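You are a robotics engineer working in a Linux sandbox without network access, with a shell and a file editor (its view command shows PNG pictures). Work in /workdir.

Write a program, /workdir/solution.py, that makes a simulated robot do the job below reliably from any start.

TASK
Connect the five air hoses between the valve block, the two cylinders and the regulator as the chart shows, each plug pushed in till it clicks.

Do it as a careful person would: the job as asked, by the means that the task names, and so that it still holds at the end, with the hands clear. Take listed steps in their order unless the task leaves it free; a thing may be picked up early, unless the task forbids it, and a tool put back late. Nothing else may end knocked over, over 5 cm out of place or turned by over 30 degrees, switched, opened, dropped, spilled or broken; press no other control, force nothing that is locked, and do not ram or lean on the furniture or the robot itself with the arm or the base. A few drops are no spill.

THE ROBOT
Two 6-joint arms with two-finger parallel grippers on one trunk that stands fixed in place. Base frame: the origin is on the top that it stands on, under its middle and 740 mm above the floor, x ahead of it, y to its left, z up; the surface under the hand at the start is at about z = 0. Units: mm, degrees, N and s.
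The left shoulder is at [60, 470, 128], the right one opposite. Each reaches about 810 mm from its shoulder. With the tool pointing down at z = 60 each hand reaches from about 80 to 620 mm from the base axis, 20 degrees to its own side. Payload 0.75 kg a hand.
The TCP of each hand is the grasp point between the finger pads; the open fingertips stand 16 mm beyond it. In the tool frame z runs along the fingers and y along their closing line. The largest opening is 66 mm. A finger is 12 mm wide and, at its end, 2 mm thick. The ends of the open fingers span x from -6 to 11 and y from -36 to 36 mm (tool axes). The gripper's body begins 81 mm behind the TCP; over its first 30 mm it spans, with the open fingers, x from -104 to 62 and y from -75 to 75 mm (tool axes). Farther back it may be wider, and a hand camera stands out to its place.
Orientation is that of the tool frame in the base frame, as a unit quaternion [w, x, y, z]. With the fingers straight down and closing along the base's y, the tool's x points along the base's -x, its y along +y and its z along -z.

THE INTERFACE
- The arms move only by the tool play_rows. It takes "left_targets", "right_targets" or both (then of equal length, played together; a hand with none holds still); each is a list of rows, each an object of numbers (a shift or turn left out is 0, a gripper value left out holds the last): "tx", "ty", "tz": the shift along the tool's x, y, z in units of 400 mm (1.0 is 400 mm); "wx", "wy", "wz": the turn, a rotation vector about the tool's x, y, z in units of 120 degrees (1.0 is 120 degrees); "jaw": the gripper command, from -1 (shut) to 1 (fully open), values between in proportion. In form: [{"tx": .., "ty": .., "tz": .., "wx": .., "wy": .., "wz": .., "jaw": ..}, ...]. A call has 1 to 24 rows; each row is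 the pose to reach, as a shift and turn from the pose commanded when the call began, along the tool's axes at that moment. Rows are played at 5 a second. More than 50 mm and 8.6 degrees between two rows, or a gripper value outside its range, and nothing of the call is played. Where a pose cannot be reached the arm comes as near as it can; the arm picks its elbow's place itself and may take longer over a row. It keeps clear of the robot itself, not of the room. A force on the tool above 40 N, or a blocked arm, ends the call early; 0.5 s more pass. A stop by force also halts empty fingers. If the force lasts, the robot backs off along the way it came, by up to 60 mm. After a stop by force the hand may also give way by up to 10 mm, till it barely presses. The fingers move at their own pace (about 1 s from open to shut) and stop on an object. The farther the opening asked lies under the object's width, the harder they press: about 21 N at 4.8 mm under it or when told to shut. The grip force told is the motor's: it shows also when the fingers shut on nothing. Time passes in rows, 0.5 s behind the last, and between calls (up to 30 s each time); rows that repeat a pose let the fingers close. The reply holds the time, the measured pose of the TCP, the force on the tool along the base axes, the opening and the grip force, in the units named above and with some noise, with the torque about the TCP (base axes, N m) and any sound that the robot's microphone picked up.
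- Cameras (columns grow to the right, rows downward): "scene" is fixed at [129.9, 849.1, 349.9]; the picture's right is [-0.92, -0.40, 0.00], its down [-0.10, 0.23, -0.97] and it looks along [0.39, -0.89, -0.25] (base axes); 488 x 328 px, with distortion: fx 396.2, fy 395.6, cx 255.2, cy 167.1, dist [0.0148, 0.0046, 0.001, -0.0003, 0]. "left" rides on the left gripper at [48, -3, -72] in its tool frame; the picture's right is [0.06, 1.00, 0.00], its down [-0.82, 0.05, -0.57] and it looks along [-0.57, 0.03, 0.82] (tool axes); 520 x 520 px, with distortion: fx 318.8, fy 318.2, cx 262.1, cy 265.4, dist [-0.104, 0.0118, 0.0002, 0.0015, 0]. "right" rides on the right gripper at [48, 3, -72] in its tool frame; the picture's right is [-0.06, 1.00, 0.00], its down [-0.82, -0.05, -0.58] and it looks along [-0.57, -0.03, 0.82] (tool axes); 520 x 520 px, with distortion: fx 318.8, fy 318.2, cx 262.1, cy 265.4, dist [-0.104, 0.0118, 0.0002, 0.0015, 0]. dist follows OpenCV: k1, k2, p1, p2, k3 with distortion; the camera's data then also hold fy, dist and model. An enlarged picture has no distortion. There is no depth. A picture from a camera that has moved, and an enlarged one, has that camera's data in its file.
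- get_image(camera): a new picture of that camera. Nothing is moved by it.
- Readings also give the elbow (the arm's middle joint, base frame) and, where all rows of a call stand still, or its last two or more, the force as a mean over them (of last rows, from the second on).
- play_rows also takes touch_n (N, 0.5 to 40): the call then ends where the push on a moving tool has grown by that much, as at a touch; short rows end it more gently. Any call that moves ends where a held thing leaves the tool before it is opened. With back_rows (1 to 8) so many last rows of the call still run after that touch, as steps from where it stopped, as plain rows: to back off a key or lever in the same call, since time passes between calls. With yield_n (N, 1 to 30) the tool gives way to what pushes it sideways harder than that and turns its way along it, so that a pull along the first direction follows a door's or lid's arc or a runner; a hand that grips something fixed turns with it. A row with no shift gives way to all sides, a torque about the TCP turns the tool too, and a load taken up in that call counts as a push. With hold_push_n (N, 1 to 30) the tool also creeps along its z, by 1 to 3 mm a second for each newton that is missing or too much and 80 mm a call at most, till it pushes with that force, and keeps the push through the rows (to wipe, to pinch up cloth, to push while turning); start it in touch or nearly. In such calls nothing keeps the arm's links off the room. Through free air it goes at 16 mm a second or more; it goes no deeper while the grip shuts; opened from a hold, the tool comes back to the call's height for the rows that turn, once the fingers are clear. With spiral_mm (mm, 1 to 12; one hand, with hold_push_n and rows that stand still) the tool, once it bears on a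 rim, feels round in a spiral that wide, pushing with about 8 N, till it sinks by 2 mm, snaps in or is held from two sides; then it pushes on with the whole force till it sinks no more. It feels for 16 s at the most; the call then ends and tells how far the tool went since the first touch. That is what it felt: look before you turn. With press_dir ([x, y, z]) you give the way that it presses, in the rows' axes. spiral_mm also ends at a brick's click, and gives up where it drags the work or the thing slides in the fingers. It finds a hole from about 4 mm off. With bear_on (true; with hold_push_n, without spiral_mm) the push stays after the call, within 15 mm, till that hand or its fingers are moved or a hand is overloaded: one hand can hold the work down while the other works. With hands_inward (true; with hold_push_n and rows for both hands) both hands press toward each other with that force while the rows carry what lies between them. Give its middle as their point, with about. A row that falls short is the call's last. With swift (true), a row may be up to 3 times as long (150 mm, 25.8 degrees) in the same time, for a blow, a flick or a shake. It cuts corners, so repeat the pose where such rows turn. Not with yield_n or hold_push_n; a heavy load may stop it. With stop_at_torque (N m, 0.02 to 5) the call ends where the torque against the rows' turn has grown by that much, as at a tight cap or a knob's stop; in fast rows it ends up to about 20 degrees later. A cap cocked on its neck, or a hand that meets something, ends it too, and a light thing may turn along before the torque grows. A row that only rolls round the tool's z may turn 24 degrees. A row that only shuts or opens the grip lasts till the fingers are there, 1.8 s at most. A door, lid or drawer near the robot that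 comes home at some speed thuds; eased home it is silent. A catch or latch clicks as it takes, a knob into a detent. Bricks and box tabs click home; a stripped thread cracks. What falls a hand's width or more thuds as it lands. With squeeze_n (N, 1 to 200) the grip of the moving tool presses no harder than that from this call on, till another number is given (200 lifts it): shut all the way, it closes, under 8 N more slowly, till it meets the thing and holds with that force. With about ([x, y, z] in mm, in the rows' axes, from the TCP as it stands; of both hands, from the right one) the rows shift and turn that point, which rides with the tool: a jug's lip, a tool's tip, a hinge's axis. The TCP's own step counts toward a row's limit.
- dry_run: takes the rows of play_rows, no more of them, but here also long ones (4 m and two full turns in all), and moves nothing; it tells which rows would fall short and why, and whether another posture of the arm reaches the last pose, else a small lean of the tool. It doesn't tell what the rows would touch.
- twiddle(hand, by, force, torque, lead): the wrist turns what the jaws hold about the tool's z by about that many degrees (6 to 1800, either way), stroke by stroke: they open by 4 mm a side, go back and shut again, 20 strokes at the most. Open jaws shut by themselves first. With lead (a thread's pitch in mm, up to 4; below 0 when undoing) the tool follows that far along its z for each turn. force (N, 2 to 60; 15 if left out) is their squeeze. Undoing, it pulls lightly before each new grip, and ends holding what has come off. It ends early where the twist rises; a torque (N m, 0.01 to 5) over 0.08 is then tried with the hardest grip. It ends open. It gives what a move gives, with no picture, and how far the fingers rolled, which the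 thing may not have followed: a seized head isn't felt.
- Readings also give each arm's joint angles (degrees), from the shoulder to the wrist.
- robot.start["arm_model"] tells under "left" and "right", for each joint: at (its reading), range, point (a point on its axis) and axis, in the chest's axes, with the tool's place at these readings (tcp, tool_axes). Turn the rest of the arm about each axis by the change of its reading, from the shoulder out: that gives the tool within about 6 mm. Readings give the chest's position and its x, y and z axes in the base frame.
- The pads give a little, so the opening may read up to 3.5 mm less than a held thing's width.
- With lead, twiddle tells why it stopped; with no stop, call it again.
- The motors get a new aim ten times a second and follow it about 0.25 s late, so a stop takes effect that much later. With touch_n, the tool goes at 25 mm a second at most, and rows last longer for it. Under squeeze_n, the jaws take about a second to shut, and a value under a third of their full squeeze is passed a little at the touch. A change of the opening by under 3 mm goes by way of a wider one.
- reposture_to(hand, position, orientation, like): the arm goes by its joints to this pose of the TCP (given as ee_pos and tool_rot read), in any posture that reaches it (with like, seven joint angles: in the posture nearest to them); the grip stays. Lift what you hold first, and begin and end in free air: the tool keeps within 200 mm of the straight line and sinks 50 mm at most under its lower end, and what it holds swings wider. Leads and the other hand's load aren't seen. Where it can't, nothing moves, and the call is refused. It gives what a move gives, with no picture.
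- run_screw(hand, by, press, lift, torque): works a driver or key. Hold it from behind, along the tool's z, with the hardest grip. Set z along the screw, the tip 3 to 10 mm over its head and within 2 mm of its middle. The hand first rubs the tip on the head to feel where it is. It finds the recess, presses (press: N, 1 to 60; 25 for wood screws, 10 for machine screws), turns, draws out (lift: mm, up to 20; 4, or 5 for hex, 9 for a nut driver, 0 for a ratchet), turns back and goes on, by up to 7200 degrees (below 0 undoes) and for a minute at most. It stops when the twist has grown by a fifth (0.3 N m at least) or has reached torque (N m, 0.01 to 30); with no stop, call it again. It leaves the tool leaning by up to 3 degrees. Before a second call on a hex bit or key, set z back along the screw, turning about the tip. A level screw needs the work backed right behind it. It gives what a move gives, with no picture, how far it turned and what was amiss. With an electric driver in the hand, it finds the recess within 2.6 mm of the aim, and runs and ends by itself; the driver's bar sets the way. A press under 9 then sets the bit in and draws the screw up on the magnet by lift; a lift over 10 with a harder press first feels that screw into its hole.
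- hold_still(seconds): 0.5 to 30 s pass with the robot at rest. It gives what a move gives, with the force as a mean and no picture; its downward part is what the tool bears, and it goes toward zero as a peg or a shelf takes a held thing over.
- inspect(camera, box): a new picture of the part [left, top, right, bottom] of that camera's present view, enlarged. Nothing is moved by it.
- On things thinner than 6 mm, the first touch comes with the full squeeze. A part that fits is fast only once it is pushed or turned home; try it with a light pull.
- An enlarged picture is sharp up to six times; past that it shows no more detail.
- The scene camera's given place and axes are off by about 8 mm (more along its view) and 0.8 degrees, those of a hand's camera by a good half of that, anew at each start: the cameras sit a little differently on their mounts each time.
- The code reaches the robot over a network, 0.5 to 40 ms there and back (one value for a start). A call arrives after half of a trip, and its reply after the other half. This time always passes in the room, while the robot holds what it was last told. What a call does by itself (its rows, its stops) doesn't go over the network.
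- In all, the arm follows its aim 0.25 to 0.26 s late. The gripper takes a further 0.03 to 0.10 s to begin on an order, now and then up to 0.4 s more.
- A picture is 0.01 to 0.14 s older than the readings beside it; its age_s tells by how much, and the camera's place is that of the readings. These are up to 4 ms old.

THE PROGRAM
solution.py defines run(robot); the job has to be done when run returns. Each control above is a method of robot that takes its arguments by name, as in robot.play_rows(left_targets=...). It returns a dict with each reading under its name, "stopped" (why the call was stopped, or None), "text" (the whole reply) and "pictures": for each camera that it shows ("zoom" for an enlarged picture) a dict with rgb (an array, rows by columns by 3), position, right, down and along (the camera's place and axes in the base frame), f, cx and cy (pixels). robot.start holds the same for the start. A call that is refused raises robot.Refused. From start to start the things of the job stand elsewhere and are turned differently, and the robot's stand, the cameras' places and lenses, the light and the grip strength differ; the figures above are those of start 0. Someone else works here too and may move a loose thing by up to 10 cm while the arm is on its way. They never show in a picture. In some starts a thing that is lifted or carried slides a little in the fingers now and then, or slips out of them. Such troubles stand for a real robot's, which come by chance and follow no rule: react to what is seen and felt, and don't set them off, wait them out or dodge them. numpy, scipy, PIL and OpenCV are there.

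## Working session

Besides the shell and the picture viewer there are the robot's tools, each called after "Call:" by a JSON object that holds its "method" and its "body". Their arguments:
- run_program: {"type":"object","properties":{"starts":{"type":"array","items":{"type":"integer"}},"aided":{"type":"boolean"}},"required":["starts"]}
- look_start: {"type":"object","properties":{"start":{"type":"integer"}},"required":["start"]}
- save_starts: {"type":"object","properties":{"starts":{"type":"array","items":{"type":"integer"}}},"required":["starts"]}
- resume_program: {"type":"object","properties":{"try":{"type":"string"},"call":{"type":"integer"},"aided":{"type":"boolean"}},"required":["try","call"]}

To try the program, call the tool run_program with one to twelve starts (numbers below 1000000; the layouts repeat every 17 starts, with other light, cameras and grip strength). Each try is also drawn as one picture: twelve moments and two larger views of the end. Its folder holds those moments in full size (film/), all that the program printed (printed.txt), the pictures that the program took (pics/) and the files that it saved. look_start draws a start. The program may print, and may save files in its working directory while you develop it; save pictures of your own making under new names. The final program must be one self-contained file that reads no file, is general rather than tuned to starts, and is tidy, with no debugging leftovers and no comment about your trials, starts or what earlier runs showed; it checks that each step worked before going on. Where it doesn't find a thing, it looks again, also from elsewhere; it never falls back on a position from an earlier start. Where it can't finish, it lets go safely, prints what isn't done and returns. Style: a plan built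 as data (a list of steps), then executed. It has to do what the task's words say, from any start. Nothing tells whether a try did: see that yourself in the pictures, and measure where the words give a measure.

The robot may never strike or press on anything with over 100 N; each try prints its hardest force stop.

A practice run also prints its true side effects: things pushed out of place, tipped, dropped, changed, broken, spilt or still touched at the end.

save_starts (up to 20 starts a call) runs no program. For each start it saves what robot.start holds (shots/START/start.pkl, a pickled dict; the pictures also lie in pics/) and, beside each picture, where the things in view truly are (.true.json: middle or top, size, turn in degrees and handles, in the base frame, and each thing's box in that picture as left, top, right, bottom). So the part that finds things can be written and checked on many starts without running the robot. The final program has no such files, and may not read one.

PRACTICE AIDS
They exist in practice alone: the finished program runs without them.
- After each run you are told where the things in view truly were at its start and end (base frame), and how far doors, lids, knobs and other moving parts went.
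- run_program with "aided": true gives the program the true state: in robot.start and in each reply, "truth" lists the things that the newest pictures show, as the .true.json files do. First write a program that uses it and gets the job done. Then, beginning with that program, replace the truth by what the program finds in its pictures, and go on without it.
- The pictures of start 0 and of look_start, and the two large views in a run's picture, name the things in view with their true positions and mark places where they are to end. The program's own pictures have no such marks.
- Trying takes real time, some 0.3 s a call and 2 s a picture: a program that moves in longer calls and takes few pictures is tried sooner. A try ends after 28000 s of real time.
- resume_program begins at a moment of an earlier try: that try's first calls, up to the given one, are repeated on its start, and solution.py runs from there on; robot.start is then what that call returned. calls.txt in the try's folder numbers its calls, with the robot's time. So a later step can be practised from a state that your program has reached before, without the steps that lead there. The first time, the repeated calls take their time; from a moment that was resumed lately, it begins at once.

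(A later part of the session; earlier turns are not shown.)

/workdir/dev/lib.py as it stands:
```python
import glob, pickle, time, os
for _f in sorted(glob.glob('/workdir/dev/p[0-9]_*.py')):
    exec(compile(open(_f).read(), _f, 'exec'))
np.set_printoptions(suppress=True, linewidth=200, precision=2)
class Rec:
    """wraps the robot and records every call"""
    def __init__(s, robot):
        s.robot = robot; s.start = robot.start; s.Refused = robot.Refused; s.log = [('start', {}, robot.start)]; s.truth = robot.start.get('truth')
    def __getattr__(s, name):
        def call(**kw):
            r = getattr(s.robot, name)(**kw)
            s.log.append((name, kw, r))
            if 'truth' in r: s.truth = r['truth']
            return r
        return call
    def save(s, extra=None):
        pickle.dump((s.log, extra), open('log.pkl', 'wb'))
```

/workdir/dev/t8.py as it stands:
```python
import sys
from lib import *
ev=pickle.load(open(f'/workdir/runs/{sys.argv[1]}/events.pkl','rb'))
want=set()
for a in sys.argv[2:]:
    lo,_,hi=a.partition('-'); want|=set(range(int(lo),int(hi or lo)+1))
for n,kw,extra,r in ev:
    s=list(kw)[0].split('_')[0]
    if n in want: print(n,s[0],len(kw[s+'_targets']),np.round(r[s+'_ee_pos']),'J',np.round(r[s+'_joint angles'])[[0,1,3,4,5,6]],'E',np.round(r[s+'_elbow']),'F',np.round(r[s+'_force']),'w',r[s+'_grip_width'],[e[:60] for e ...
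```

Call:
{"method": "run_program", "body": {"starts": [11,12,13,14,16,17,22,27,28,30,31,33]}}

```text
start 11: the program ran to its end; ended at 783 s after 567 calls; force stops 0; side effects: none; picture: runs/019_start11/film.png
truly, at the start (base frame, mm): red air hose middle [272.0, 239.0, 4.0]; red hose plug middle [399.0, 285.0, 9.0], turned -89.0 degrees; red hose plug middle [401.0, 201.0, 9.0], turned -89.0 degrees; yellow air hose middle [282.0, 20.0, 4.0]; yellow hose plug middle [379.0, 113.0, 9.0], turned -65.0 degrees; yellow hose plug middle [415.0, 37.0, 9.0], turned -65.0 degrees; green air hose middle [283.0, -151.0, 4.0]; green hose plug middle [415.0, -180.0, 9.0], turned -120.0 degrees; green hose plug middle [372.0, -252.0, 9.0], turned -120.0 degrees; black air hose middle [353.0, -128.0, 12.0]; black hose plug middle [474.0, -78.0, 8.0], turned -84.0 degrees; black hose plug middle [482.0, -161.0, 9.0], turned -85.0 degrees; blue air hose middle [304.0, -359.0, 4.0]; blue hose plug middle [438.0, -349.0, 9.0], turned -104.0 degrees; blue hose plug middle [418.0, -430.0, 9.0], turned -104.0 degrees; hose chart middle [689.0, 54.0, 197.0], turned -93.0 degrees
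truly, at the end (base frame, mm): red air hose middle [379.0, 155.0, 26.0]; red hose plug middle [496.0, 265.0, 45.0], turned -90.0 degrees; red hose plug middle [496.0, 46.0, 45.0], turned -92.0 degrees; yellow air hose middle [371.0, 142.0, 23.0]; yellow hose plug middle [496.0, 175.0, 45.0], turned -90.0 degrees; yellow hose plug middle [496.0, 95.0, 45.0], turned -90.0 degrees; green air hose middle [397.0, -161.0, 29.0]; green hose plug middle [496.0, -5.0, 45.0], turned -89.0 degrees; green hose plug middle [496.0, -319.0, 45.0], turned -92.0 degrees; black air hose middle [375.0, -138.0, 25.0]; black hose plug middle [496.0, -55.0, 45.0], turned -89.0 degrees; black hose plug middle [496.0, -220.0, 45.0], turned -90.0 degrees; blue air hose middle [392.0, -254.0, 36.0]; blue hose plug middle [496.0, -105.0, 45.0], turned -89.0 degrees; blue hose plug middle [496.0, -405.0, 45.0], turned -91.0 degrees
All five hoses are connected. | setbacks 0 tugs 2 line-ups 10 pops 0
calls 567 pics 116 time 782.5 cpu 214

start 12: the program ran to its end; ended at 896 s after 622 calls; force stops 0; side effects: none; picture: runs/019_start12/film.png
truly, at the start (base frame, mm): red air hose middle [259.0, 224.0, 4.0]; red hose plug middle [364.0, 309.0, 9.0], turned -69.0 degrees; red hose plug middle [393.0, 230.0, 9.0], turned -69.0 degrees; yellow air hose middle [279.0, 118.0, 4.0]; yellow hose plug middle [404.0, 166.0, 9.0], turned -87.0 degrees; yellow hose plug middle [408.0, 82.0, 9.0], turned -87.0 degrees; green air hose middle [233.0, -85.0, 4.0]; green hose plug middle [366.0, -105.0, 9.0], turned -117.0 degrees; green hose plug middle [328.0, -180.0, 9.0], turned -117.0 degrees; black air hose middle [348.0, -4.0, 4.0]; black hose plug middle [482.0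, 11.0, 9.0], turned -102.0 degrees; black hose plug middle [464.0, -71.0, 9.0], turned -102.0 degrees; blue air hose middle [305.0, -315.0, 4.0]; blue hose plug middle [436.0, -284.0, 9.0], turned -95.0 degrees; blue hose plug middle [429.0, -368.0, 9.0], turned -95.0 degrees; hose chart middle [704.0, 100.0, 197.0], turned -87.0 degrees
truly, at the end (base frame, mm): red air hose middle [379.0, 205.0, 26.0]; red hose plug middle [496.0, 315.0, 45.0], turned -89.0 degrees; red hose plug middle [496.0, 95.0, 45.0], turned -90.0 degrees; yellow air hose middle [372.0, 192.0, 24.0]; yellow hose plug middle [496.0, 225.0, 45.0], turned -90.0 degrees; yellow hose plug middle [496.0, 145.0, 45.0], turned -90.0 degrees; green air hose middle [397.0, -112.0, 28.0]; green hose plug middle [496.0, 45.0, 45.0], turned -89.0 degrees; green hose plug middle [496.0, -270.0, 45.0], turned -91.0 degrees; black air hose middle [375.0, -87.0, 22.0]; black hose plug middle [496.0, -5.0, 45.0], turned -90.0 degrees; black hose plug middle [496.0, -170.0, 45.0], turned -90.0 degrees; blue air hose middle [393.0, -205.0, 31.0]; blue hose plug middle [496.0, -55.0, 45.0], turned -89.0 degrees; blue hose plug middle [496.0, -355.0, 45.0], turned -90.0 degrees
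All five hoses are connected. | setbacks 1 tugs 4 line-ups 11 pops 0
calls 622 pics 129 time 895.6 cpu 255

start 13: the program ran to its end; ended at 1236 s after 850 calls; force stops 0; side effects: none; picture: runs/019_start13/film.png
truly, at the start (base frame, mm): red air hose middle [252.0, 208.0, 4.0]; red hose plug middle [386.0, 197.0, 9.0], turned -113.0 degrees; red hose plug middle [353.0, 120.0, 9.0], turned -113.0 degrees; yellow air hose middle [204.0, -76.0, 6.0]; yellow hose plug middle [327.0, -25.0, 9.0], turned -86.0 degrees; yellow hose plug middle [335.0, -112.0, 8.0], turned -88.0 degrees; green air hose middle [112.0, -208.0, 6.0]; green hose plug middle [234.0, -136.0, 8.0], turned -78.0 degrees; green hose plug middle [241.0, -242.0, 9.0], turned -83.0 degrees; black air hose middle [290.0, -24.0, 4.0]; black hose plug middle [421.0, 6.0, 9.0], turned -96.0 degrees; black hose plug middle [413.0, -78.0, 9.0], turned -95.0 degrees; blue air hose middle [171.0, -294.0, 6.0]; blue hose plug middle [293.0, -258.0, 9.0], turned -92.0 degrees; blue hose plug middle [304.0, -331.0, 9.0], turned -90.0 degrees
truly, at the end (base frame, mm): red air hose middle [330.0, 106.0, 23.0]; red hose plug middle [446.0, 215.0, 45.0], turned -90.0 degrees; red hose plug middle [446.0, -5.0, 45.0], turned -91.0 degrees; yellow air hose middle [321.0, 85.0, 24.0]; yellow hose plug middle [446.0, 125.0, 45.0], turned -90.0 degrees; yellow hose plug middle [446.0, 45.0, 45.0], turned -90.0 degrees; green air hose middle [346.0, -213.0, 34.0]; green hose plug middle [446.0, -56.0, 45.0], turned -88.0 degrees; green hose plug middle [446.0, -370.0, 45.0], turned -90.0 degrees; black air hose middle [325.0, -191.0, 22.0]; black hose plug middle [446.0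, -105.0, 45.0], turned -90.0 degrees; black hose plug middle [446.0, -270.0, 45.0], turned -90.0 degrees; blue air hose middle [343.0, -304.0, 29.0]; blue hose plug middle [446.0, -155.0, 45.0], turned -89.0 degrees; blue hose plug middle [446.0, -454.0, 45.0], turned -92.0 degrees
All five hoses are connected. | setbacks 5 tugs 5 line-ups 12 pops 0
calls 850 pics 172 time 1236.3 cpu 339

start 14: the program ran to its end; ended at 953 s after 614 calls; force stops 0; side effects: none; picture: runs/019_start14/film.png
truly, at the start (base frame, mm): red air hose middle [250.0, 304.0, 4.0]; red hose plug middle [382.0, 282.0, 9.0], turned -118.0 degrees; red hose plug middle [344.0, 208.0, 9.0], turned -118.0 degrees; yellow air hose middle [191.0, -78.0, 6.0]; yellow hose plug middle [306.0, -28.0, 9.0], turned -85.0 degrees; yellow hose plug middle [323.0, -73.0, 9.0], turned -73.0 degrees; green air hose middle [274.0, -160.0, 8.0]; green hose plug middle [409.0, -163.0, 9.0], turned -113.0 degrees; green hose plug middle [376.0, -240.0, 9.0], turned -113.0 degrees; black air hose middle [284.0, -24.0, 4.0]; black hose plug middle [389.0, 54.0, 9.0], turned -74.0 degrees; black hose plug middle [421.0, -24.0, 9.0], turned -73.0 degrees; blue air hose middle [121.0, -224.0, 4.0]; blue hose plug middle [253.0, -199.0, 9.0], turned -97.0 degrees; blue hose plug middle [242.0, -282.0, 9.0], turned -97.0 degrees; hose chart middle [634.0, 9.0, 197.0], turned -87.0 degrees
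truly, at the end (base frame, mm): red air hose middle [330.0, 156.0, 23.0]; red hose plug middle [446.0, 265.0, 45.0], turned -90.0 degrees; red hose plug middle [446.0, 45.0, 45.0], turned -90.0 degrees; yellow air hose middle [321.0, 136.0, 24.0]; yellow hose plug middle [446.0, 175.0, 45.0], turned -90.0 degrees; yellow hose plug middle [446.0, 95.0, 45.0], turned -90.0 degrees; green air hose middle [345.0, -167.0, 31.0]; green hose plug middle [446.0, -6.0, 45.0], turned -88.0 degrees; green hose plug middle [446.0, -320.0, 45.0], turned -91.0 degrees; black air hose middle [325.0, -138.0, 22.0]; black hose plug middle [446.0, -55.0, 45.0], turned -90.0 degrees; blue air hose middle [342.0, -256.0, 33.0]; blue hose plug middle [446.0, -106.0, 45.0], turned -88.0 degrees; blue hose plug middle [446.0, -405.0, 45.0], turned -90.0 degrees
All five hoses are connected. | setbacks 0 tugs 3 line-ups 10 pops 0
calls 614 pics 131 time 952.9 cpu 285

start 16: the program ran to its end; ended at 792 s after 564 calls; force stops 0; side effects: none; picture: runs/019_start16/film.png
truly, at the start (base frame, mm): red air hose middle [328.0, 143.0, 6.0]; red hose plug middle [413.0, 243.0, 8.0], turned -59.0 degrees; red hose plug middle [457.0, 184.0, 8.0], turned -56.0 degrees; yellow air hose middle [271.0, 59.0, 5.0]; yellow hose plug middle [404.0, 48.0, 9.0], turned -112.0 degrees; yellow hose plug middle [376.0, -24.0, 9.0], turned -111.0 degrees; green air hose middle [367.0, -311.0, 4.0]; green hose plug middle [483.0, -244.0, 9.0], turned -78.0 degrees; green hose plug middle [500.0, -327.0, 9.0], turned -78.0 degrees; black air hose middle [335.0, -161.0, 4.0]; black hose plug middle [461.0, -116.0, 9.0], turned -89.0 degrees; black hose plug middle [463.0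, -200.0, 9.0], turned -89.0 degrees; blue air hose middle [190.0, -329.0, 5.0]; blue hose plug middle [324.0, -335.0, 9.0], turned -111.0 degrees; blue hose plug middle [294.0, -414.0, 9.0], turned -111.0 degrees; hose chart middle [691.0, -11.0, 197.0], turned -87.0 degrees
truly, at the end (base frame, mm): red air hose middle [378.0, 105.0, 35.0]; red hose plug middle [496.0, 215.0, 45.0], turned -90.0 degrees; red hose plug middle [496.0, -5.0, 45.0], turned -91.0 degrees; yellow air hose middle [396.0, 46.0, 29.0]; yellow hose plug middle [496.0, 124.0, 45.0], turned -87.0 degrees; yellow hose plug middle [496.0, 45.0, 45.0], turned -90.0 degrees; green air hose middle [398.0, -212.0, 27.0]; green hose plug middle [496.0, -55.0, 45.0], turned -89.0 degrees; green hose plug middle [496.0, -370.0, 45.0], turned -91.0 degrees; black air hose middle [374.0, -188.0, 23.0]; black hose plug middle [496.0, -105.0, 45.0], turned -90.0 degrees; black hose plug middle [496.0, -270.0, 45.0], turned -91.0 degrees; blue air hose middle [394.0, -305.0, 27.0]; blue hose plug middle [496.0, -155.0, 45.0], turned -90.0 degrees; blue hose plug middle [496.0, -455.0, 45.0], turned -91.0 degrees
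All five hoses are connected. | setbacks 0 tugs 1 line-ups 10 pops 0
calls 564 pics 112 time 792.3 cpu 217

start 17: the program ran to its end; ended at 1107 s after 749 calls; force stops 0; side effects: none; picture: runs/019_start17/film.png
truly, at the start (base frame, mm): red air hose middle [353.0, 368.0, 4.0]; red hose plug middle [485.0, 343.0, 9.0], turned -119.0 degrees; red hose plug middle [445.0, 270.0, 9.0], turned -119.0 degrees; yellow air hose middle [284.0, 37.0, 4.0]; yellow hose plug middle [373.0, 138.0, 9.0], turned -59.0 degrees; yellow hose plug middle [415.0, 66.0, 9.0], turned -59.0 degrees; green air hose middle [228.0, -108.0, 5.0]; green hose plug middle [355.0, -44.0, 8.0], turned -78.0 degrees; green hose plug middle [351.0, -122.0, 9.0], turned -74.0 degrees; black air hose middle [359.0, -4.0, 9.0]; black hose plug middle [484.0, 50.0, 8.0], turned -90.0 degrees; black hose plug middle [484.0, -34.0, 9.0], turned -89.0 degrees; blue air hose middle [247.0, -199.0, 6.0]; blue hose plug middle [373.0, -187.0, 9.0], turned -106.0 degrees; blue hose plug middle [369.0, -264.0, 9.0], turned -101.0 degrees; hose chart middle [676.0, 109.0, 197.0], turned -94.0 degrees
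truly, at the end (base frame, mm): red air hose middle [380.0, 206.0, 23.0]; red hose plug middle [496.0, 315.0, 45.0], turned -90.0 degrees; red hose plug middle [496.0, 95.0, 45.0], turned -90.0 degrees; yellow air hose middle [371.0, 186.0, 25.0]; yellow hose plug middle [496.0, 225.0, 45.0], turned -90.0 degrees; yellow hose plug middle [496.0, 145.0, 45.0], turned -90.0 degrees; green air hose middle [399.0, -115.0, 22.0]; green hose plug middle [496.0, 44.0, 45.0], turned -88.0 degrees; green hose plug middle [496.0, -269.0, 45.0], turned -92.0 degrees; black air hose middle [398.0, -137.0, 28.0]; black hose plug middle [496.0, -6.0, 45.0], turned -88.0 degrees; black hose plug middle [496.0, -170.0, 44.0], turned -90.0 degrees; blue air hose middle [408.0, -190.0, 35.0]; blue hose plug middle [496.0, -55.0, 45.0], turned 91.0 degrees; blue hose plug middle [496.0, -354.0, 45.0], turned 88.0 degrees
All five hoses are connected. | setbacks 0 tugs 5 line-ups 11 pops 1
calls 749 pics 161 time 1107.2 cpu 300

start 22: the program ran to its end; ended at 838 s after 581 calls; force stops 0; side effects: none; picture: runs/019_start22/film.png
truly, at the start (base frame, mm): red air hose middle [306.0, 317.0, 4.0]; red hose plug middle [440.0, 324.0, 9.0], turned -105.0 degrees; red hose plug middle [418.0, 243.0, 9.0], turned -105.0 degrees; yellow air hose middle [311.0, 195.0, 4.0]; yellow hose plug middle [440.0, 159.0, 9.0], turned -124.0 degrees; yellow hose plug middle [393.0, 89.0, 9.0], turned -124.0 degrees; green air hose middle [234.0, -108.0, 4.0]; green hose plug middle [368.0, -119.0, 9.0], turned -113.0 degrees; green hose plug middle [335.0, -196.0, 9.0], turned -113.0 degrees; black air hose middle [355.0, -156.0, 8.0]; black hose plug middle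 [446.0, -60.0, 9.0], turned -60.0 degrees; black hose plug middle [487.0, -134.0, 9.0], turned -60.0 degrees; blue air hose middle [316.0, -308.0, 4.0]; blue hose plug middle [445.0, -272.0, 9.0], turned -93.0 degrees; blue hose plug middle [441.0, -356.0, 9.0], turned -93.0 degrees; hose chart middle [698.0, 64.0, 197.0], turned -89.0 degrees
truly, at the end (base frame, mm): red air hose middle [379.0, 205.0, 26.0]; red hose plug middle [496.0, 315.0, 45.0], turned -89.0 degrees; red hose plug middle [496.0, 95.0, 45.0], turned -90.0 degrees; yellow air hose middle [371.0, 191.0, 24.0]; yellow hose plug middle [496.0, 225.0, 45.0], turned -90.0 degrees; yellow hose plug middle [496.0, 145.0, 45.0], turned -90.0 degrees; green air hose middle [397.0, -111.0, 29.0]; green hose plug middle [496.0, 45.0, 45.0], turned -89.0 degrees; green hose plug middle [496.0, -270.0, 45.0], turned -91.0 degrees; black air hose middle [375.0, -85.0, 23.0]; black hose plug middle [496.0, -5.0, 45.0], turned -90.0 degrees; black hose plug middle [496.0, -170.0, 45.0], turned -90.0 degrees; blue air hose middle [393.0, -205.0, 31.0]; blue hose plug middle [496.0, -55.0, 45.0], turned -90.0 degrees; blue hose plug middle [496.0, -355.0, 45.0], turned -90.0 degrees
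All five hoses are connected. | setbacks 0 tugs 3 line-ups 10 pops 0
calls 581 pics 121 time 837.8 cpu 224

start 27: the program ran to its end; ended at 1153 s after 778 calls; force stops 0; side effects: none; picture: runs/019_start27/film.png
truly, at the start (base frame, mm): red air hose middle [289.0, 151.0, 4.0]; red hose plug middle [419.0, 188.0, 9.0], turned -92.0 degrees; red hose plug middle [415.0, 105.0, 9.0], turned -92.0 degrees; yellow air hose middle [222.0, -8.0, 6.0]; yellow hose plug middle [337.0, 61.0, 9.0], turned -76.0 degrees; yellow hose plug middle [354.0, -15.0, 9.0], turned -76.0 degrees; green air hose middle [196.0, -222.0, 4.0]; green hose plug middle [330.0, -224.0, 9.0], turned -109.0 degrees; green hose plug middle [302.0, -303.0, 9.0], turned -109.0 degrees; black air hose middle [204.0, -68.0, 5.0]; black hose plug middle [335.0, -76.0, 9.0], turned -111.0 degrees; black hose plug middle [313.0, -145.0, 9.0], turned -108.0 degrees; blue air hose middle [292.0, -355.0, 4.0]; blue hose plug middle [426.0, -327.0, 9.0], turned -101.0 degrees; blue hose plug middle [411.0, -409.0, 9.0], turned -101.0 degrees; hose chart middle [654.0, 11.0, 197.0], turned -93.0 degrees
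truly, at the end (base frame, mm): red air hose middle [330.0, 105.0, 23.0]; red hose plug middle [446.0, 215.0, 45.0], turned -89.0 degrees; red hose plug middle [446.0, -5.0, 45.0], turned -90.0 degrees; yellow air hose middle [321.0, 86.0, 25.0]; yellow hose plug middle [446.0, 125.0, 45.0], turned -90.0 degrees; yellow hose plug middle [446.0, 45.0, 45.0], turned -90.0 degrees; green air hose middle [347.0, -211.0, 29.0]; green hose plug middle [446.0, -55.0, 45.0], turned -89.0 degrees; green hose plug middle [446.0, -369.0, 45.0], turned -93.0 degrees; black air hose middle [326.0, -176.0, 22.0]; black hose plug middle [446.0, -105.0, 45.0], turned -90.0 degrees; blue air hose middle [345.0, -308.0, 26.0]; blue hose plug middle [446.0, -155.0, 45.0], turned -89.0 degrees; blue hose plug middle [446.0, -455.0, 45.0], turned -90.0 degrees
All five hoses are connected. | setbacks 0 tugs 8 line-ups 11 pops 0
calls 778 pics 163 time 1152.7 cpu 287

start 28: the program ran to its end; ended at 826 s after 603 calls; force stops 0; side effects: none; picture: runs/019_start28/film.png
truly, at the start (base frame, mm): red air hose middle [272.0, 239.0, 4.0]; red hose plug middle [399.0, 285.0, 9.0], turned -89.0 degrees; red hose plug middle [401.0, 201.0, 9.0], turned -89.0 degrees; yellow air hose middle [282.0, 20.0, 4.0]; yellow hose plug middle [379.0, 113.0, 9.0], turned -65.0 degrees; yellow hose plug middle [415.0, 37.0, 9.0], turned -65.0 degrees; green air hose middle [283.0, -151.0, 4.0]; green hose plug middle [415.0, -180.0, 9.0], turned -120.0 degrees; green hose plug middle [372.0, -252.0, 9.0], turned -120.0 degrees; black air hose middle [353.0, -128.0, 12.0]; black hose plug middle [474.0, -78.0, 8.0], turned -84.0 degrees; black hose plug middle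 [482.0, -161.0, 9.0], turned -85.0 degrees; blue air hose middle [304.0, -359.0, 4.0]; blue hose plug middle [438.0, -349.0, 9.0], turned -104.0 degrees; blue hose plug middle [418.0, -430.0, 9.0], turned -104.0 degrees; hose chart middle [689.0, 54.0, 197.0], turned -93.0 degrees
truly, at the end (base frame, mm): red air hose middle [379.0, 155.0, 26.0]; red hose plug middle [496.0, 265.0, 45.0], turned -90.0 degrees; red hose plug middle [496.0, 45.0, 45.0], turned -91.0 degrees; yellow air hose middle [371.0, 142.0, 24.0]; yellow hose plug middle [496.0, 175.0, 45.0], turned -90.0 degrees; yellow hose plug middle [496.0, 95.0, 45.0], turned -90.0 degrees; green air hose middle [397.0, -161.0, 29.0]; green hose plug middle [496.0, -5.0, 45.0], turned -89.0 degrees; green hose plug middle [496.0, -320.0, 45.0], turned -91.0 degrees; black air hose middle [375.0, -137.0, 25.0]; black hose plug middle [496.0, -55.0, 45.0], turned -89.0 degrees; black hose plug middle [496.0, -220.0, 45.0], turned -90.0 degrees; blue air hose middle [392.0, -254.0, 35.0]; blue hose plug middle [496.0, -105.0, 45.0], turned -90.0 degrees; blue hose plug middle [496.0, -405.0, 45.0], turned -91.0 degrees
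All five hoses are connected. | setbacks 1 tugs 3 line-ups 11 pops 0
calls 603 pics 123 time 825.9 cpu 225

start 30: the program ran to its end; ended at 1256 s after 851 calls; force stops 0; side effects: none; picture: runs/019_start30/film.png
truly, at the start (base frame, mm): red air hose middle [252.0, 208.0, 4.0]; red hose plug middle [386.0, 197.0, 9.0], turned -113.0 degrees; red hose plug middle [353.0, 120.0, 9.0], turned -113.0 degrees; yellow air hose middle [204.0, -76.0, 6.0]; yellow hose plug middle [327.0, -25.0, 9.0], turned -86.0 degrees; yellow hose plug middle [335.0, -112.0, 8.0], turned -88.0 degrees; green air hose middle [112.0, -208.0, 6.0]; green hose plug middle [234.0, -136.0, 8.0], turned -78.0 degrees; green hose plug middle [241.0, -242.0, 9.0], turned -83.0 degrees; black air hose middle [290.0, -24.0, 4.0]; black hose plug middle [421.0, 6.0, 9.0], turned -96.0 degrees; black hose plug middle [413.0, -78.0, 9.0], turned -95.0 degrees; blue air hose middle [171.0, -294.0, 6.0]; blue hose plug middle [293.0, -258.0, 9.0], turned -92.0 degrees; blue hose plug middle [304.0, -331.0, 9.0], turned -90.0 degrees
truly, at the end (base frame, mm): red air hose middle [330.0, 105.0, 23.0]; red hose plug middle [446.0, 215.0, 45.0], turned -90.0 degrees; red hose plug middle [446.0, -5.0, 45.0], turned -90.0 degrees; yellow air hose middle [321.0, 87.0, 25.0]; yellow hose plug middle [446.0, 125.0, 45.0], turned -90.0 degrees; yellow hose plug middle [446.0, 45.0, 45.0], turned -90.0 degrees; green air hose middle [347.0, -215.0, 30.0]; green hose plug middle [446.0, -56.0, 45.0], turned -87.0 degrees; green hose plug middle [446.0, -370.0, 45.0], turned -90.0 degrees; black air hose middle [335.0, -159.0, 34.0]; black hose plug middle [445.0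, -106.0, 44.0], turned -89.0 degrees; black hose plug middle [446.0, -270.0, 45.0], turned -90.0 degrees; blue air hose middle [345.0, -306.0, 28.0]; blue hose plug middle [446.0, -155.0, 45.0], turned -89.0 degrees; blue hose plug middle [446.0, -454.0, 45.0], turned -91.0 degrees
All five hoses are connected. | setbacks 3 tugs 3 line-ups 12 pops 1
calls 851 pics 176 time 1256.0 cpu 305

start 31: the program ran to its end; ended at 879 s after 589 calls; force stops 0; side effects: none; picture: runs/019_start31/film.png
truly, at the start (base frame, mm): red air hose middle [250.0, 304.0, 4.0]; red hose plug middle [382.0, 282.0, 9.0], turned -118.0 degrees; red hose plug middle [344.0, 208.0, 9.0], turned -118.0 degrees; yellow air hose middle [191.0, -78.0, 6.0]; yellow hose plug middle [306.0, -28.0, 9.0], turned -85.0 degrees; yellow hose plug middle [323.0, -73.0, 9.0], turned -73.0 degrees; green air hose middle [274.0, -160.0, 8.0]; green hose plug middle [409.0, -163.0, 9.0], turned -113.0 degrees; green hose plug middle [376.0, -240.0, 9.0], turned -113.0 degrees; black air hose middle [284.0, -24.0, 4.0]; black hose plug middle [389.0, 54.0, 9.0], turned -74.0 degrees; black hose plug middle [421.0, -24.0, 9.0], turned -73.0 degrees; blue air hose middle [121.0, -224.0, 4.0]; blue hose plug middle [253.0, -199.0, 9.0], turned -97.0 degrees; blue hose plug middle [242.0, -282.0, 9.0], turned -97.0 degrees; hose chart middle [634.0, 9.0, 197.0], turned -87.0 degrees
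truly, at the end (base frame, mm): red air hose middle [330.0, 156.0, 23.0]; red hose plug middle [446.0, 265.0, 45.0], turned -89.0 degrees; red hose plug middle [446.0, 45.0, 45.0], turned -90.0 degrees; yellow air hose middle [321.0, 137.0, 24.0]; yellow hose plug middle [446.0, 175.0, 45.0], turned -90.0 degrees; yellow hose plug middle [446.0, 95.0, 45.0], turned -90.0 degrees; green air hose middle [347.0, -164.0, 25.0]; green hose plug middle [446.0, -5.0, 45.0], turned -89.0 degrees; green hose plug middle [446.0, -319.0, 45.0], turned -92.0 degrees; black air hose middle [324.0, -138.0, 23.0]; black hose plug middle [446.0, -55.0, 45.0], turned -90.0 degrees; black hose plug middle [446.0, -220.0, 45.0], turned -90.0 degrees; blue air hose middle [343.0, -256.0, 31.0]; blue hose plug middle [446.0, -105.0, 45.0], turned -89.0 degrees; blue hose plug middle [446.0, -405.0, 45.0], turned -91.0 degrees
All five hoses are connected. | setbacks 0 tugs 1 line-ups 10 pops 0
calls 589 pics 124 time 879.4 cpu 264

start 33: the program ran to its end; ended at 789 s after 555 calls; force stops 0; side effects: none; picture: runs/019_start33/film.png
truly, at the start (base frame, mm): red air hose middle [328.0, 143.0, 6.0]; red hose plug middle [413.0, 243.0, 8.0], turned -59.0 degrees; red hose plug middle [457.0, 184.0, 8.0], turned -56.0 degrees; yellow air hose middle [271.0, 59.0, 5.0]; yellow hose plug middle [404.0, 48.0, 9.0], turned -112.0 degrees; yellow hose plug middle [376.0, -24.0, 9.0], turned -111.0 degrees; green air hose middle [367.0, -311.0, 4.0]; green hose plug middle [483.0, -244.0, 9.0], turned -78.0 degrees; green hose plug middle [500.0, -327.0, 9.0], turned -78.0 degrees; black air hose middle [335.0, -161.0, 4.0]; black hose plug middle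 [461.0, -116.0, 9.0], turned -89.0 degrees; black hose plug middle [463.0, -200.0, 9.0], turned -89.0 degrees; blue air hose middle [190.0, -329.0, 5.0]; blue hose plug middle [324.0, -335.0, 9.0], turned -111.0 degrees; blue hose plug middle [294.0, -414.0, 9.0], turned -111.0 degrees; hose chart middle [691.0, -11.0, 197.0], turned -87.0 degrees
truly, at the end (base frame, mm): red air hose middle [379.0, 107.0, 32.0]; red hose plug middle [496.0, 215.0, 45.0], turned -89.0 degrees; red hose plug middle [496.0, -4.0, 45.0], turned -92.0 degrees; yellow air hose middle [394.0, 47.0, 28.0]; yellow hose plug middle [496.0, 124.0, 45.0], turned -87.0 degrees; yellow hose plug middle [496.0, 45.0, 45.0], turned -90.0 degrees; green air hose middle [398.0, -212.0, 27.0]; green hose plug middle [496.0, -55.0, 45.0], turned -89.0 degrees; green hose plug middle [496.0, -370.0, 45.0], turned -91.0 degrees; black air hose middle [374.0, -187.0, 23.0]; black hose plug middle [496.0, -105.0, 45.0], turned -90.0 degrees; black hose plug middle [496.0, -270.0, 45.0], turned -91.0 degrees; blue air hose middle [394.0, -305.0, 27.0]; blue hose plug middle [496.0, -155.0, 45.0], turned -90.0 degrees; blue hose plug middle [496.0, -455.0, 45.0], turned -90.0 degrees
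All five hoses are connected. | setbacks 0 tugs 1 line-ups 10 pops 0
calls 555 pics 113 time 788.5 cpu 208
```

```bash
cd /workdir; mkdir -p dev/old/v19; cp dev/p[1-6]_*.py dev/old/v19/; dev/tr.sh 019_start{11,12,13,14,16,17,22,27,28,30,31,33} | grep -v "^calib\|^plan" | cut -c1-230
```

```text
== 019_start11
cross bla>gre@289
P1r 4r P2r 3r F1l 2l F2l 1l OUTr [460] blu 481,-327,7 1,1 >IN R hose48 c0.0 p25 w5.1 [477] laid down 392,-346
[486] blu 467,-313,7 18,0 >IN R hose36 c0.0 p25 w5.0 [503] laid down 369,-325
[512] blu 423,-276,8 39,0 >IN R s c3.3 p25 ~ OK
All five hoses are connected.
== 019_start12
cross
P1r [110] bla 475,3,9 22,-0 >4 R  !something holds the hand back from port 4 [139] laid down 428,-8
4r P2r [236] gre 385,-89,8 47,-0 >3 R ferrule22 c0.2 p25 w8.0 [252] laid down 326,-104
3r F1l 2l F2l [433] yel 422,71,8 -31,1 >1 L  ~ OK
OUTr [516] blu 459,-270,8 8,-1 >IN R hose36 c0.0 p25 w5.4 [532] laid down 382,-292
[541] blu 447,-256,7 23,0 >IN R hose36 c0.0 p20 w5.1 [557] laid down 349,-270
[566] blu 395,-224,8 46,-1 >IN R s c1.5 p20 ~ [582]held20.3/s0.82 OK
All five hoses are connected.
== 019_start13
cross yel>bla@205 blu>gre@163
F1l [101] red 376,97,8 -28,-0 >2 L s c0.0 p25 OK [137]travell 0,-0,-14/1.3 [138]RESET -2,2,-15
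[146] yel 328,-24,9 5,-1 >F2 L  [147]travell 0,3,-10/1.0 [148]RESET -1,4,-10 OK [192]travell -1,-0,-10/1.2 [193]RESET -1,-0,-10
[206] yel 321,-104,8 -50,1 >1 L  [208]travell -2,4,-13/1.9 [209]RESET -1,4,-13 !something holds the hand back from port 1 [241] laid down 379,48 [242]travell -0,3,-11/1.6 [243]RESET -0,3,-11
[251] yel 393,40,9 -17,-4 >1 L s c0.2 p25 OK [291]travell -2,1,-11/1.3 [292]RESET -2,1,-11
[301] bla 435,-94,8 -32,-0 >P1 R s c0.0 p31 ~ OK
[348] bla 422,-67,9 16,-1 >4 R s c0.7 p30 ~ OK
[392] blu 305,-330,9 1,0 >OUT R  RIM3.0 OK
[459] gre 304,-257,9 58,-0 >P2 R s c4.3 p26 !something keeps the fingers from the green plug
[488] gre 262,-195,9 49,1 >P2 R hose96 c0.0 p26 w4.9 [508] laid down 279,-345
[517] gre 366,-319,8 33,1 >P2 R s c10.5 p26 !something keeps the fingers from the green plug
[546] gre 369,-315,8 35,1 >P2 R ferrule22 c4.3 p26 !something keeps the fingers from the green plug
[575] gre 361,-297,9 17,0 >P2 R s c4.7 p26 !the plug sits too askew in the fingers for port P2 [593] laid down 359,-297
[602] gre 361,-294,9 16,-0 >3 R hose36 c0.0 p26 w4.8 [618] laid down 262,-304
[627] gre 309,-272,9 28,-0 >3 R s c0.0 p26 ~ OK
[670] blu 467,-327,17 -14,-8 UNSURE
[697] blu 484,-328,7 -4,-10 UNSURE followed >IN R hose36 c0.8 p28 w7.2 [713] laid down 347,-365
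[722] blu 406,-303,9 23,-0 >IN R s c0.0 p20 ~ [739]held19.6/s0.98 OK [767]travell -3,3,-13/1.8 [768]RESET -3,3,-13
[790] gre 355,-219,30 -46,-1 >P2 R s c0.3 p30 OK [826]RESET -3,3,-8 [832]travell -3,4,-12/1.7 [833]RESET -3,3,-12 [838]travelr -1,-1,-10/1.2 [839]RESET -3,-1,-11 [841]travelr -2,-2,-14/1.9 [842]RESET -2,-2,-14
All five hoses are connected.
== 019_start14
cross yel>bla@210 gre>yel@238 gre>blu@213
P2r 3r F1l 2l F2l [297] yel 277,-103,10 -54,0 followed >1 L  OK
[346] bla 440,-35,9 -5,-1 >P1 R hose72 c0.0 p35 w4.9 [362] laid down 324,-74
P1r [420] bla 406,1,9 41,-1 >4 R hose36 c1.2 p30 w5.4 [438] laid down 355,-85
[447] bla 438,-59,9 21,-1 >4 R  ~ OK
OUTr [533] blu 326,-236,9 51,-0 >IN R hose36 c0.1 p26 w5.0 [549] laid down 242,-289
[558] blu 259,-250,9 74,2 >IN R s c0.0 p31 ~ OK
All five hoses are connected.
== 019_start16
cross blu>gre@279 yel>red@311 red>yel@246
P1r 4r F2l 1l F1l [288] red 477,187,8 27,1 >2 L s c0.0 p35 ~ OK
OUTr [383] gre 497,-324,8 12,0 >P2 R s c0.3 p26 ~ OK
[430] gre 472,-245,8 5,-0 >3 R hose36 c0.5 p31 w4.8 [446] laid down 395,-230
3r [500] blu 395,-215,9 56,-7 >IN R s c0.0 p20 OK
All five hoses are connected.
== 019_start17
cross bla>gre@299 bla>yel@386 gre>blu@172
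P1r 4r [157] gre 348,-124,9 16,-0 >P2 R  [173]held29.7/s0.64 OK
[208] gre 349,-46,8 57,-0 >3 R hose36 c0.0 p20 w5.0 [225] laid down 297,-107
3r [277] red 487,341,7 -29,0 >F1 L s c0.0 p25 ~ OK
[320] red 473,250,7 2,-0 >2 L  ~ OK
[364] yel 372,136,7 30,-0 >F2 L hose36 c0.0 p35 w5.2 [380] laid down 300,101
[389] yel 342,121,8 26,1 >F2 L s c0.2 p30 ~ OK
[433] yel 387,50,8 -46,-0 >1 L s c0.0 p25 ~ OK
[475] blu 360,-257,10 -89,7 >OUT R s c0.0 p35 [491]held27.6/s0.68 OK
[517] blu 471,-346,11 -42,-12 >IN R hose36 c0.0 p25 w4.5 [530]POP [534]THUD [534] laid down 335,-323
 [554] seated blue depth -2.0 share 0.00
 [556] seated blue depth -2.0 share 0.00
 [558] seated blue depth -2.0 share 0.00
The blue plug is not home in port OUT.
INr plan OUT IN
[636] blu 438,-208,8 -75,-0 >OUT R hose48 c0.0 p25 w4.7 [654] laid down 379,-115
[663] blu 369,-174,21 -101,2 >OUT R hose36 c0.4 p30 w4.4 [679] laid down 375,-74
[688] blu 387,-162,9 -95,-0 >OUT R s c0.0 p25 ~ [704]held26.0/s0.68 OK
All five hoses are connected.
== 019_start22
cross bla>gre@340
P1r 4r [152] gre 322,-195,9 -25,0 >P2 R  [168]held29.6/s0.66 OK
[194] gre 387,-102,8 46,-0 >3 R ferrule22 c0.2 p25 w7.9 [210] laid down 330,-100
3r F1l [311] red 453,213,7 -17,1 >2 L s c0.0 p25 [327]held17.9/s0.80 OK
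F2l 1l OUTr [476] blu 462,-263,8 10,0 >IN R hose36 c0.0 p31 w4.7 [492] laid down 395,-301
[501] blu 457,-269,9 15,-0 >IN R hose36 c0.0 p26 w5.0 [517] laid down 357,-278
[526] blu 409,-234,9 39,-1 >IN R s c2.4 p20 ~ [542]held20.4/s0.84 OK
All five hoses are connected.
== 019_start27
cross bla>yel@257 yel>bla@138
P1r 4r [156] gre 302,-304,7 -19,0 >P2 R hose36 c0.0 p30 w5.2 [172] laid down 227,-275
[181] gre 270,-300,7 -24,0 >P2 R hose36 c0.0 p30 w5.5 [197] laid down 299,-347
P2r [246] gre 342,-211,8 37,0 >3 R s c0.0 p20 [263]held19.7/s0.93 OK
[289] red 422,186,7 -3,0 >F1 L  ~ OK
2l [373] yel 304,39,8 60,-0 >F2 R hose36 c0.0 p25 w5.0 [392] laid down 245,-9
[401] yel 229,32,8 83,-0 >F2 R hose36 c0.0 p25 w5.2 [417] laid down 224,-68
[426] yel 246,-10,8 70,1 >F2 R ferrule22 c0.0 p25 w8.3 [444] laid down 206,-108
[453] yel 224,-57,8 71,0 >F2 R ferrule22 c0.0 p20 w8.2 [470] laid down 217,50 [471]travelr 1,-2,-12/1.7 [472]RESET -1,-2,-12 [474]travelr -1,-3,-10/1.5 [475]RESET -1,-3,-10
[487] yel 225,65,8 65,-0 >F2 L  ~ OK
[550] yel 330,-168,10 -59,-9 followed >1 L hose72 c0.0 p30 w4.5 [567] laid down 271,-43
[577] yel 302,-107,8 -66,2 >1 L  ~ OK
[623] blu 423,-412,9 -10,1 >OUT R hose36 c0.0 p31 w5.1 [640] laid down 299,-406
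[651] blu 345,-421,8 -22,1 >OUT R  RIM0.8 OK
[712] blu 394,-328,8 20,0 >IN R s c1.0 p20 [729]held12.2/s0.86 [732]held12.0/s0.86 OK [763]travelr -2,-3,-10/1.3 [764]RESET -2,-3,-10 [766]travelr -1,-1,-14/1.6 [767]RESET -1,-1,-14 [769]travelr -1,-2,-15/1.8 [770]RESET -1,-1,-15
All five hoses are connected.
== 019_start28
cross bla>gre@289
P1r [106] bla 475,-75,7 15,-0 >4 R s c0.4 p30 !something holds the hand back from port 4 [136] laid down 435,-51
4r P2r 3r F1l 2l F2l [402] yel 439,35,8 -26,0 >1 L s c0.3 p40 [421]held40.1/s0.86 OK
OUTr [491] blu 483,-325,7 2,1 >IN R hose48 c0.0 p25 w5.0 [507] laid down 394,-345
[516] blu 468,-314,7 18,-0 >IN R hose36 c0.0 p25 w5.1 [532] laid down 369,-325
[541] blu 425,-273,8 38,-0 >IN R s c2.9 p25 ~ OK [595]travelr 1,-1,-10/1.4
All five hoses are connected.
== 019_start30
cross yel>bla@206 blu>gre@166
F1l [108] red 376,98,8 -27,-0 >2 L s c0.0 p25 OK [145]travell -2,1,-17/1.8 [146]RESET -2,1,-17
[154] yel 328,-24,9 5,-1 >F2 L  [155]travell -0,2,-11/1.5 [156]RESET -0,2,-11 OK [193]travell -2,2,-10/1.1
[202] yel 322,-105,8 -49,0 >1 L  [204]travell -1,4,-12/1.8 [205]RESET -1,4,-12 OK [245]travell -2,4,-13/1.7 [246]RESET -2,4,-13
P1r 4r OUTr [398] gre 295,-255,8 63,0 >P2 R s c1.8 p31 ~ OK
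[468] gre 249,-186,9 54,-1 followed >3 R s c0.6 p20 ~ [484]held19.1/s0.57 [487]held19.7/s0.55 !something holds the hand back from port 3 [498]NOTE right hand out of reach, approached as far as the arm can: row 1 (row 1: the arm ca
[511] gre 372,-98,19 59,-3 >3 R s c1.7 p25 w0.1 !the fingers did not close on the green sleeve alone [533]travelr -2,-0,-11/1.4 [534]RESET -2,-0,-11
[540] gre 372,-95,14 58,-4 >3 R hose48 c0.0 p25 w4.8 [557] laid down 330,-177
[566] gre 352,-136,18 57,9 >3 R s c0.2 p31 [583]held23.5/s0.68 OK
[615] blu 442,-439,13 -47,-22 >IN R hose48 c0.0 p28 w0.1 !the fingers did not close on the blue hose alone
[642] blu 449,-437,14 -46,-24 >IN R hose108 c3.5 p30 w4.9 [654]POP [658] laid down 321,-383 [666]travell -3,3,-13/1.6 [667]RESET -3,3,-13 [672]travelr 0,0,-13/1.6 [673]RESET -2,-1,-17
 [674] seated black depth 11.8 share 0.86 [675]travelr -3,-2,-10/1.5 [676]RESET -3,-2,-10
 [677] seated black depth 9.9 share 0.77
 [679] seated black depth 9.6 share 0.82
 [681] seated black depth 9.8 share 0.80
The black plug is not home in port P1. 31:13.7 34:15.3
 [707] seated green depth -2.0 share 0.00
 [709] seated green depth -2.0 share 0.00
 [711] seated green depth -2.0 share 0.00
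The green plug is not home in port P2.
[722] blu 453,-358,8 -1,1 >IN R s c0.0 p31 ~ OK [762]travell -2,2,-10/1.2 [764]travell -2,3,-12/1.5 [765]RESET -2,3,-12 [770]travelr -0,-1,-16/1.9 [771]RESET -1,-1,-17
 [772] seated black depth 11.4 share 0.86 [773]travelr -0,-2,-13/1.6 [774]RESET -0,-2,-13
[789] gre 357,-314,9 -32,-4 >P2 R s c0.0 p25 OK [831]travell -3,4,-13/1.9 [832]RESET -3,3,-13 [836]RESET -3,-2,-8 [838]travelr -2,-1,-14/1.6 [839]RESET -2,-1,-14
 [840] seated black depth 11.8 share 0.86 [841]travelr -1,-1,-14/1.7 [842]RESET -1,-1,-14 [844]travelr -2,-1,-11/1.5 [845]RESET -2,-1,-11
All five hoses are connected.
== 019_start31
cross yel>bla@210 gre>yel@239 gre>blu@213
P2r 3r F1l 2l F2l [313] yel 272,-104,9 -57,1 followed >1 L  OK
[360] bla 441,-35,5 -7,-0 >P1 L hose72 c0.1 p30 w5.0 [380] laid down 288,8
P1r 4r OUTr [532] blu 285,-208,10 53,2 >IN R s c1.3 p20 ~ [548]held16.6/s0.98 OK
All five hoses are connected.
== 019_start33
cross blu>gre@279 yel>red@311 red>yel@246
P1r 4r F2l 1l F1l [285] red 476,190,8 29,0 >2 L s c0.0 p35 ~ OK
OUTr [380] gre 497,-324,8 12,1 >P2 R s c0.0 p26 ~ OK
[420] gre 471,-246,8 4,0 >3 R hose36 c0.6 p31 w4.8 [437] laid down 394,-231
3r [497] blu 394,-215,9 56,-6 >IN R s c0.0 p20 OK [544]travelr 1,-1,-12/1.5 [545]RESET -0,-2,-14 [547]travelr -1,-1,-12/1.6 [548]RESET -1,-1,-13 [550]travelr -2,-2,-10/1.3 [551]RESET -2,-2,-10
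All five hoses are connected.
```

```bash
cd /workdir; for r in 12 28; do grep -n -B14 -A2 "holds the hand back" runs/019_start$r/trace.txt | cut -c1-260; echo; done; python3 - <<'P'
import pickle,glob,re,collections
c=collections.Counter()
for f in glob.glob('/workdir/runs/019_*/events.pkl'):
    for n,kw,extra,_ in pickle.load(open(f,'rb')):
        for l in extra: c[re.sub(r'[-\d.]+','#',l)[:200]]+=1
for k,v in c.most_common(15): print(v,k)
P
```

```text
96-  [106] view black [475.5, 3.0, 8.4] [21.9, -0.2] 0.98
97-  [110] view black [475.3, 3.3, 8.6] [21.8, 0.0] 1.00
98-#[110] bla 475,3,9 22,-0
99-  crowd [(0, np.float32(0.0)), (22, np.float32(0.1)), (36, np.float32(0.0)), (48, np.float32(0.0)), (60, np.float32(0.0)), (72, np.float32(0.0)), (84, np.float32(0.0))] hose z 9,9,9,9,10
100-+ >4 R sleeve0 c0.0 p30
101-  [111]travelr 1,-2,-4/0.6
102-  aimed shift [0.9, 0.3, -0.5]
103-    [116] crept [-0.9, -1.6, -2.9] [-0.5, -0.8, -1.4] bias [0.0, -0.1, -0.1, -0.1, -0.3, 0.1]
104-    [120] crept [-0.8, 0.4, -1.1] [0.8, 0.6, -0.0] [0.9, 0.7, -0.1] bias [0.0, -0.3, 0.2, -0.2, -0.2, 0.1]
105-  [120] before shut err [0.9, 0.7, -0.1] [0.2, -0.0, -0.3] F [-7.5, -10.3, 0.6] w 26.6 z 20.5
106-  [121] shut err [1.0, 0.6, -0.0] [0.2, -0.1, -0.0] F [-7.1, -10.1, 0.4] w 15.6 32.9
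107-  [126] held [1.8, -0.4, 12.9] 29.8 was [1.9, -0.3, 12.8] 30.4 share 0.93 room black [453.4, -8.6, 43.9] [-0.4, 0.5] 
108-  lined up 4 roll 12.0 elbow 61 bench [507.63  42.76  -0.13]
109-    [134] crept [0.3, -2.6, -0.8] [-1.0, 0.2, -0.3] [-0.1, 0.1, -0.6] [-0.2, -0.1, -1.0] [0.9, 1.0, 0.1] [-0.4, 1.6, -0.9] [0.1, 0.0, -2.5] [-1.4, -0.6, -2.9] bias [-0.0, -0.8, 0.0, -0.1, -0.1, 0.0]
110:Setback with the black hose: something holds the hand back from port 4
111-+ [139] laid down 428,-8
112-  [140]travelr 0,-1,-0/0.2

93-  [102] view black [474.4, -75.0, 8.0] [15.0, -0.5] 0.91
94-  [106] view black [473.6, -75.3, 8.2] [15.3, -0.3] 0.98
95-#[106] bla 475,-75,7 15,-0
96-  crowd [(0, np.float32(0.4)), (22, np.float32(0.2)), (36, np.float32(0.0)), (48, np.float32(0.0)), (60, np.float32(0.0)), (72, np.float32(0.0)), (84, np.float32(0.0))] hose z 7,8,8,8,8
97-+ >4 R sleeve0 c0.4 p30
98-  [107]travelr 0,-2,-2/0.6
99-  aimed shift [1.4, 0.3, 0.2]
100-    [112] crept [-1.1, -2.5, -2.3] [-0.4, 0.1, -0.9] bias [-0.0, -0.2, 0.1, -0.2, -0.6, 0.2]
101-    [116] crept [-0.2, -0.3, -0.3] [1.2, 1.0, 0.2] [0.1, -0.6, -0.3] bias [0.0, -0.2, 0.1, -0.1, -0.4, 0.2]
102-  [116] before shut err [0.1, -0.6, -0.3] [-0.1, 0.0, 0.1] F [-7.0, -7.0, 0.3] w 26.5 z 19.6
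103-  [117] shut err [0.3, -0.6, -0.2] [-0.1, 0.0, 0.1] F [-5.9, -5.6, 1.3] w 15.3 32.6
104-  [122] held [1.2, -0.5, 12.4] 29.7 was [0.9, 0.7, 13.4] 30.4 share 0.98 room black [460.7, -50.0, 44.7] [1.6, 0.7] 
105-  lined up 4 roll 0.0 elbow 62 bench [514.03   2.18   0.88]
106-    [131] crept [0.1, -1.2, -1.1] [-1.2, -0.0, -1.2] [0.4, 0.2, -0.8] [0.2, -0.1, -0.5] [-0.7, -1.3, 0.1] [0.7, 2.2, 0.6] [1.3, 1.0, -0.2] [-0.1, 1.6, -0.4] [-1.3, -1.8, -4.3] bias [0.0, -0.7, 0.3, -0.3, -0.5, 0.4]
107:Setback with the black hose: something holds the hand back from port 4
108-+ [136] laid down 435,-51
109-  [137]travelr 0,-2,-1/0.4

4084 right joints allow a turn about the tool's z of: [#, #]
2160 left joints allow a turn about the tool's z of: [#, #]
122 heard: snap
2 heard: pop
1 heard: thud
1 right hand out of reach, approached as far as the arm can: row # (row #: the arm can't take that pose from this posture; short by # mm and # degrees)
```

```bash
cd /workdir; grep -n -A32 "^#\[468\]" runs/019_start30/trace.txt | cut -c1-250; python3 dev/t8.py 019_start30 492-502 | cut -c1-220
```

```text
296:#[468] gre 249,-186,9 54,-1
297-+ followed
298-  crowd [(0, np.float32(0.6)), (22, np.float32(3.4)), (36, np.float32(0.0)), (48, np.float32(0.0)), (60, np.float32(0.0)), (72, np.float32(0.0)), (84, np.float32(0.0))] hose z 9,9,9,6,3,3,3
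299-+ >3 R sleeve0 c0.6 p20
300-  [469]travelr -0,-1,-1/0.5
301-  aimed shift [0.1, -0.1, -0.2]
302-    [474] crept [0.2, -1.5, -0.5] [0.3, -0.0, -1.5] bias [-0.0, -0.1, -0.1, 0.5, 0.1, -0.4]
303-    [478] crept [-0.3, -1.6, -0.9] [0.8, -0.9, 0.3] [0.1, -0.3, 0.3] bias [0.2, -0.1, -0.1, 0.5, -0.2, -0.4]
304-  [478] before shut err [0.1, -0.3, 0.3] [-0.1, 0.0, -0.0] F [-2.1, -4.9, 2.9] w 26.2 z 21.1
305-  [479] shut err [0.2, 0.6, -0.0] [-0.0, -0.3, 0.5] F [-1.7, -4.4, 1.8] w 15.9 28.3
306-+ ~
307-  [484] held [-9.3, -0.3, 17.6] 19.1 was [0.6, 0.3, 13.1] 20.8 share 0.57 room green [423.6, -64.7, 39.2] [4.4, 1.0] 
308-  [487] held [-9.0, -0.3, 17.0] 19.7 was [-9.3, -0.3, 17.6] 19.1 share 0.55 room green [417.1, -66.9, 40.9] [-0.1, -0.8] 
309-  lined up 3 roll 0.0 elbow 65 bench [460.05 -53.41   0.36]
310-    [496] crept [8.7, -11.2, -6.3] [7.0, -8.8, -2.7] [5.6, -6.7, -2.3] [3.3, -5.9, -1.6] [3.3, -4.4, -1.4] [3.5, -4.2, -1.2] [3.6, -3.5, -1.2] [3.9, -3.2, -2.1] [3.8, -3.9, -0.6] bias [2.2, -0.9, -0.6, 1.0, -1.2, 1.5]
311-Setback with the green hose: something holds the hand back from port 3
312-+ [498]NOTE right hand out of reach, approached as far as the arm can: row 1 (row 1: the arm can't take that pose from this posture; short by 0.0 mm and 3.0 degre
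313-+ [501] laid down 380,-58
314-+ [502]travelr 4,-2,-13/4.7
315-+ [503]RESET -2,0,-17
316-  [504] view green [375.7, -99.0, 9.0] [60.3, -0.1] 0.89
317-  [505]travelr -0,-1,-7/1.1
318-  [507] view green [376.7, -97.6, 8.9] [60.0, 0.1] 0.89
319-  [511] view green [378.8, -95.8, 9.1] [60.3, 0.5] 0.79
320-#[511] gre 372,-98,19 59,-3
321-  crowd [(0, np.float32(1.7)), (22, np.float32(4.1)), (36, np.float32(1.0)), (48, np.float32(0.0)), (60, np.float32(0.0)), (72, np.float32(0.0)), (84, np.float32(1.1))] hose z 20,22,16,10,7,4,3
322-+ >3 R sleeve0 c1.7 p25
323-  [512]travelr -2,-1,-7/1.0
324-  aimed shift [0.5, 0.4, -1.1]
325-    [518] crept [-3.0, -3.3, -9.4] [-2.4, -3.6, -5.0] [-0.3, 0.2, -1.8] bias [0.0, -0.6, -0.7, -0.1, -0.0, 0.3]
326-    [525] crept [-0.4, -0.8, 0.8] [0.5, -0.9, 0.4] [1.0, 0.5, 1.4] [1.5, 0.8, 0.6] [1.4, 1.1, 1.2] [0.8, 0.2, 0.6] bias [0.2, -0.5, -0.4, 0.0, -0.0, 0.2]
327-  [525] before shut err [0.8, 0.2, 0.6] [-0.2, -0.2, 0.3] F [1.9, 1.7, 2.6] w 25.9 z 31.4
328-  [526] shut err [-0.3, 0.4, 0.4] [-0.1, -0.0, 0.2] F [2.2, 2.6, 3.1] w 0.1 21.5
492 r 2 [421. -65.  55.] J [ 54.  36.  71. -18.  66.  66.] E [ 191. -285.  336.] F [ -8. -23.  -2.] w 16.0 []
493 r 2 [421. -65.  55.] J [ 54.  36.  71. -18.  66.  66.] E [ 191. -285.  336.] F [ 0. -8. -3.] w 16.0 []
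494 r 2 [422. -64.  55.] J [ 54.  36.  71. -18.  66.  66.] E [ 191. -285.  336.] F [  1. -10.  -3.] w 16.0 []
495 r 2 [422. -64.  54.] J [ 54.  36.  71. -18.  65.  66.] E [ 191. -285.  336.] F [ 7. -0. -1.] w 16.0 []
496 r 2 [422. -65.  56.] J [ 54.  36.  71. -18.  66.  66.] E [ 193. -285.  334.] F [ -2. -14.  -5.] w 16.0 []
497 r 12 [385. -73.  31.] J [ 58.  32.  83. -21.  58.  74.] E [ 172. -293.  348.] F [  5. -10.   6.] w 16.0 []
498 r 2 [391. -79.  31.] J [ 57.  33.  83. -22.  58.  74.] E [ 176. -294.  352.] F [4. 4. 2.] w 26.2 ['right hand out of reach, approached as far as the arm can: r']
499 r 3 [373. -73.  50.] J [ 60.  32.  80. -22.  65.  76.] E [ 166. -290.  352.] F [  5. -11.  -6.] w 27.0 []
500 r 2 [367. -79.  88.] J [ 60.  28.  79. -22.  71.  76.] E [ 156. -301.  358.] F [  8. -13. -11.] w 27.1 []
501 r 1 [350. -65.  92.] J [ 62.  28.  78. -21.  71.  76.] E [ 150. -300.  363.] F [ 7. -4. -7.] w 66.0 []
502 r 8 [356. -78. 140.] J [56. 26. 71. -8. 81. 40.] E [ 162. -316.  370.] F [-1. -6. -6.] w 66.0 []
```

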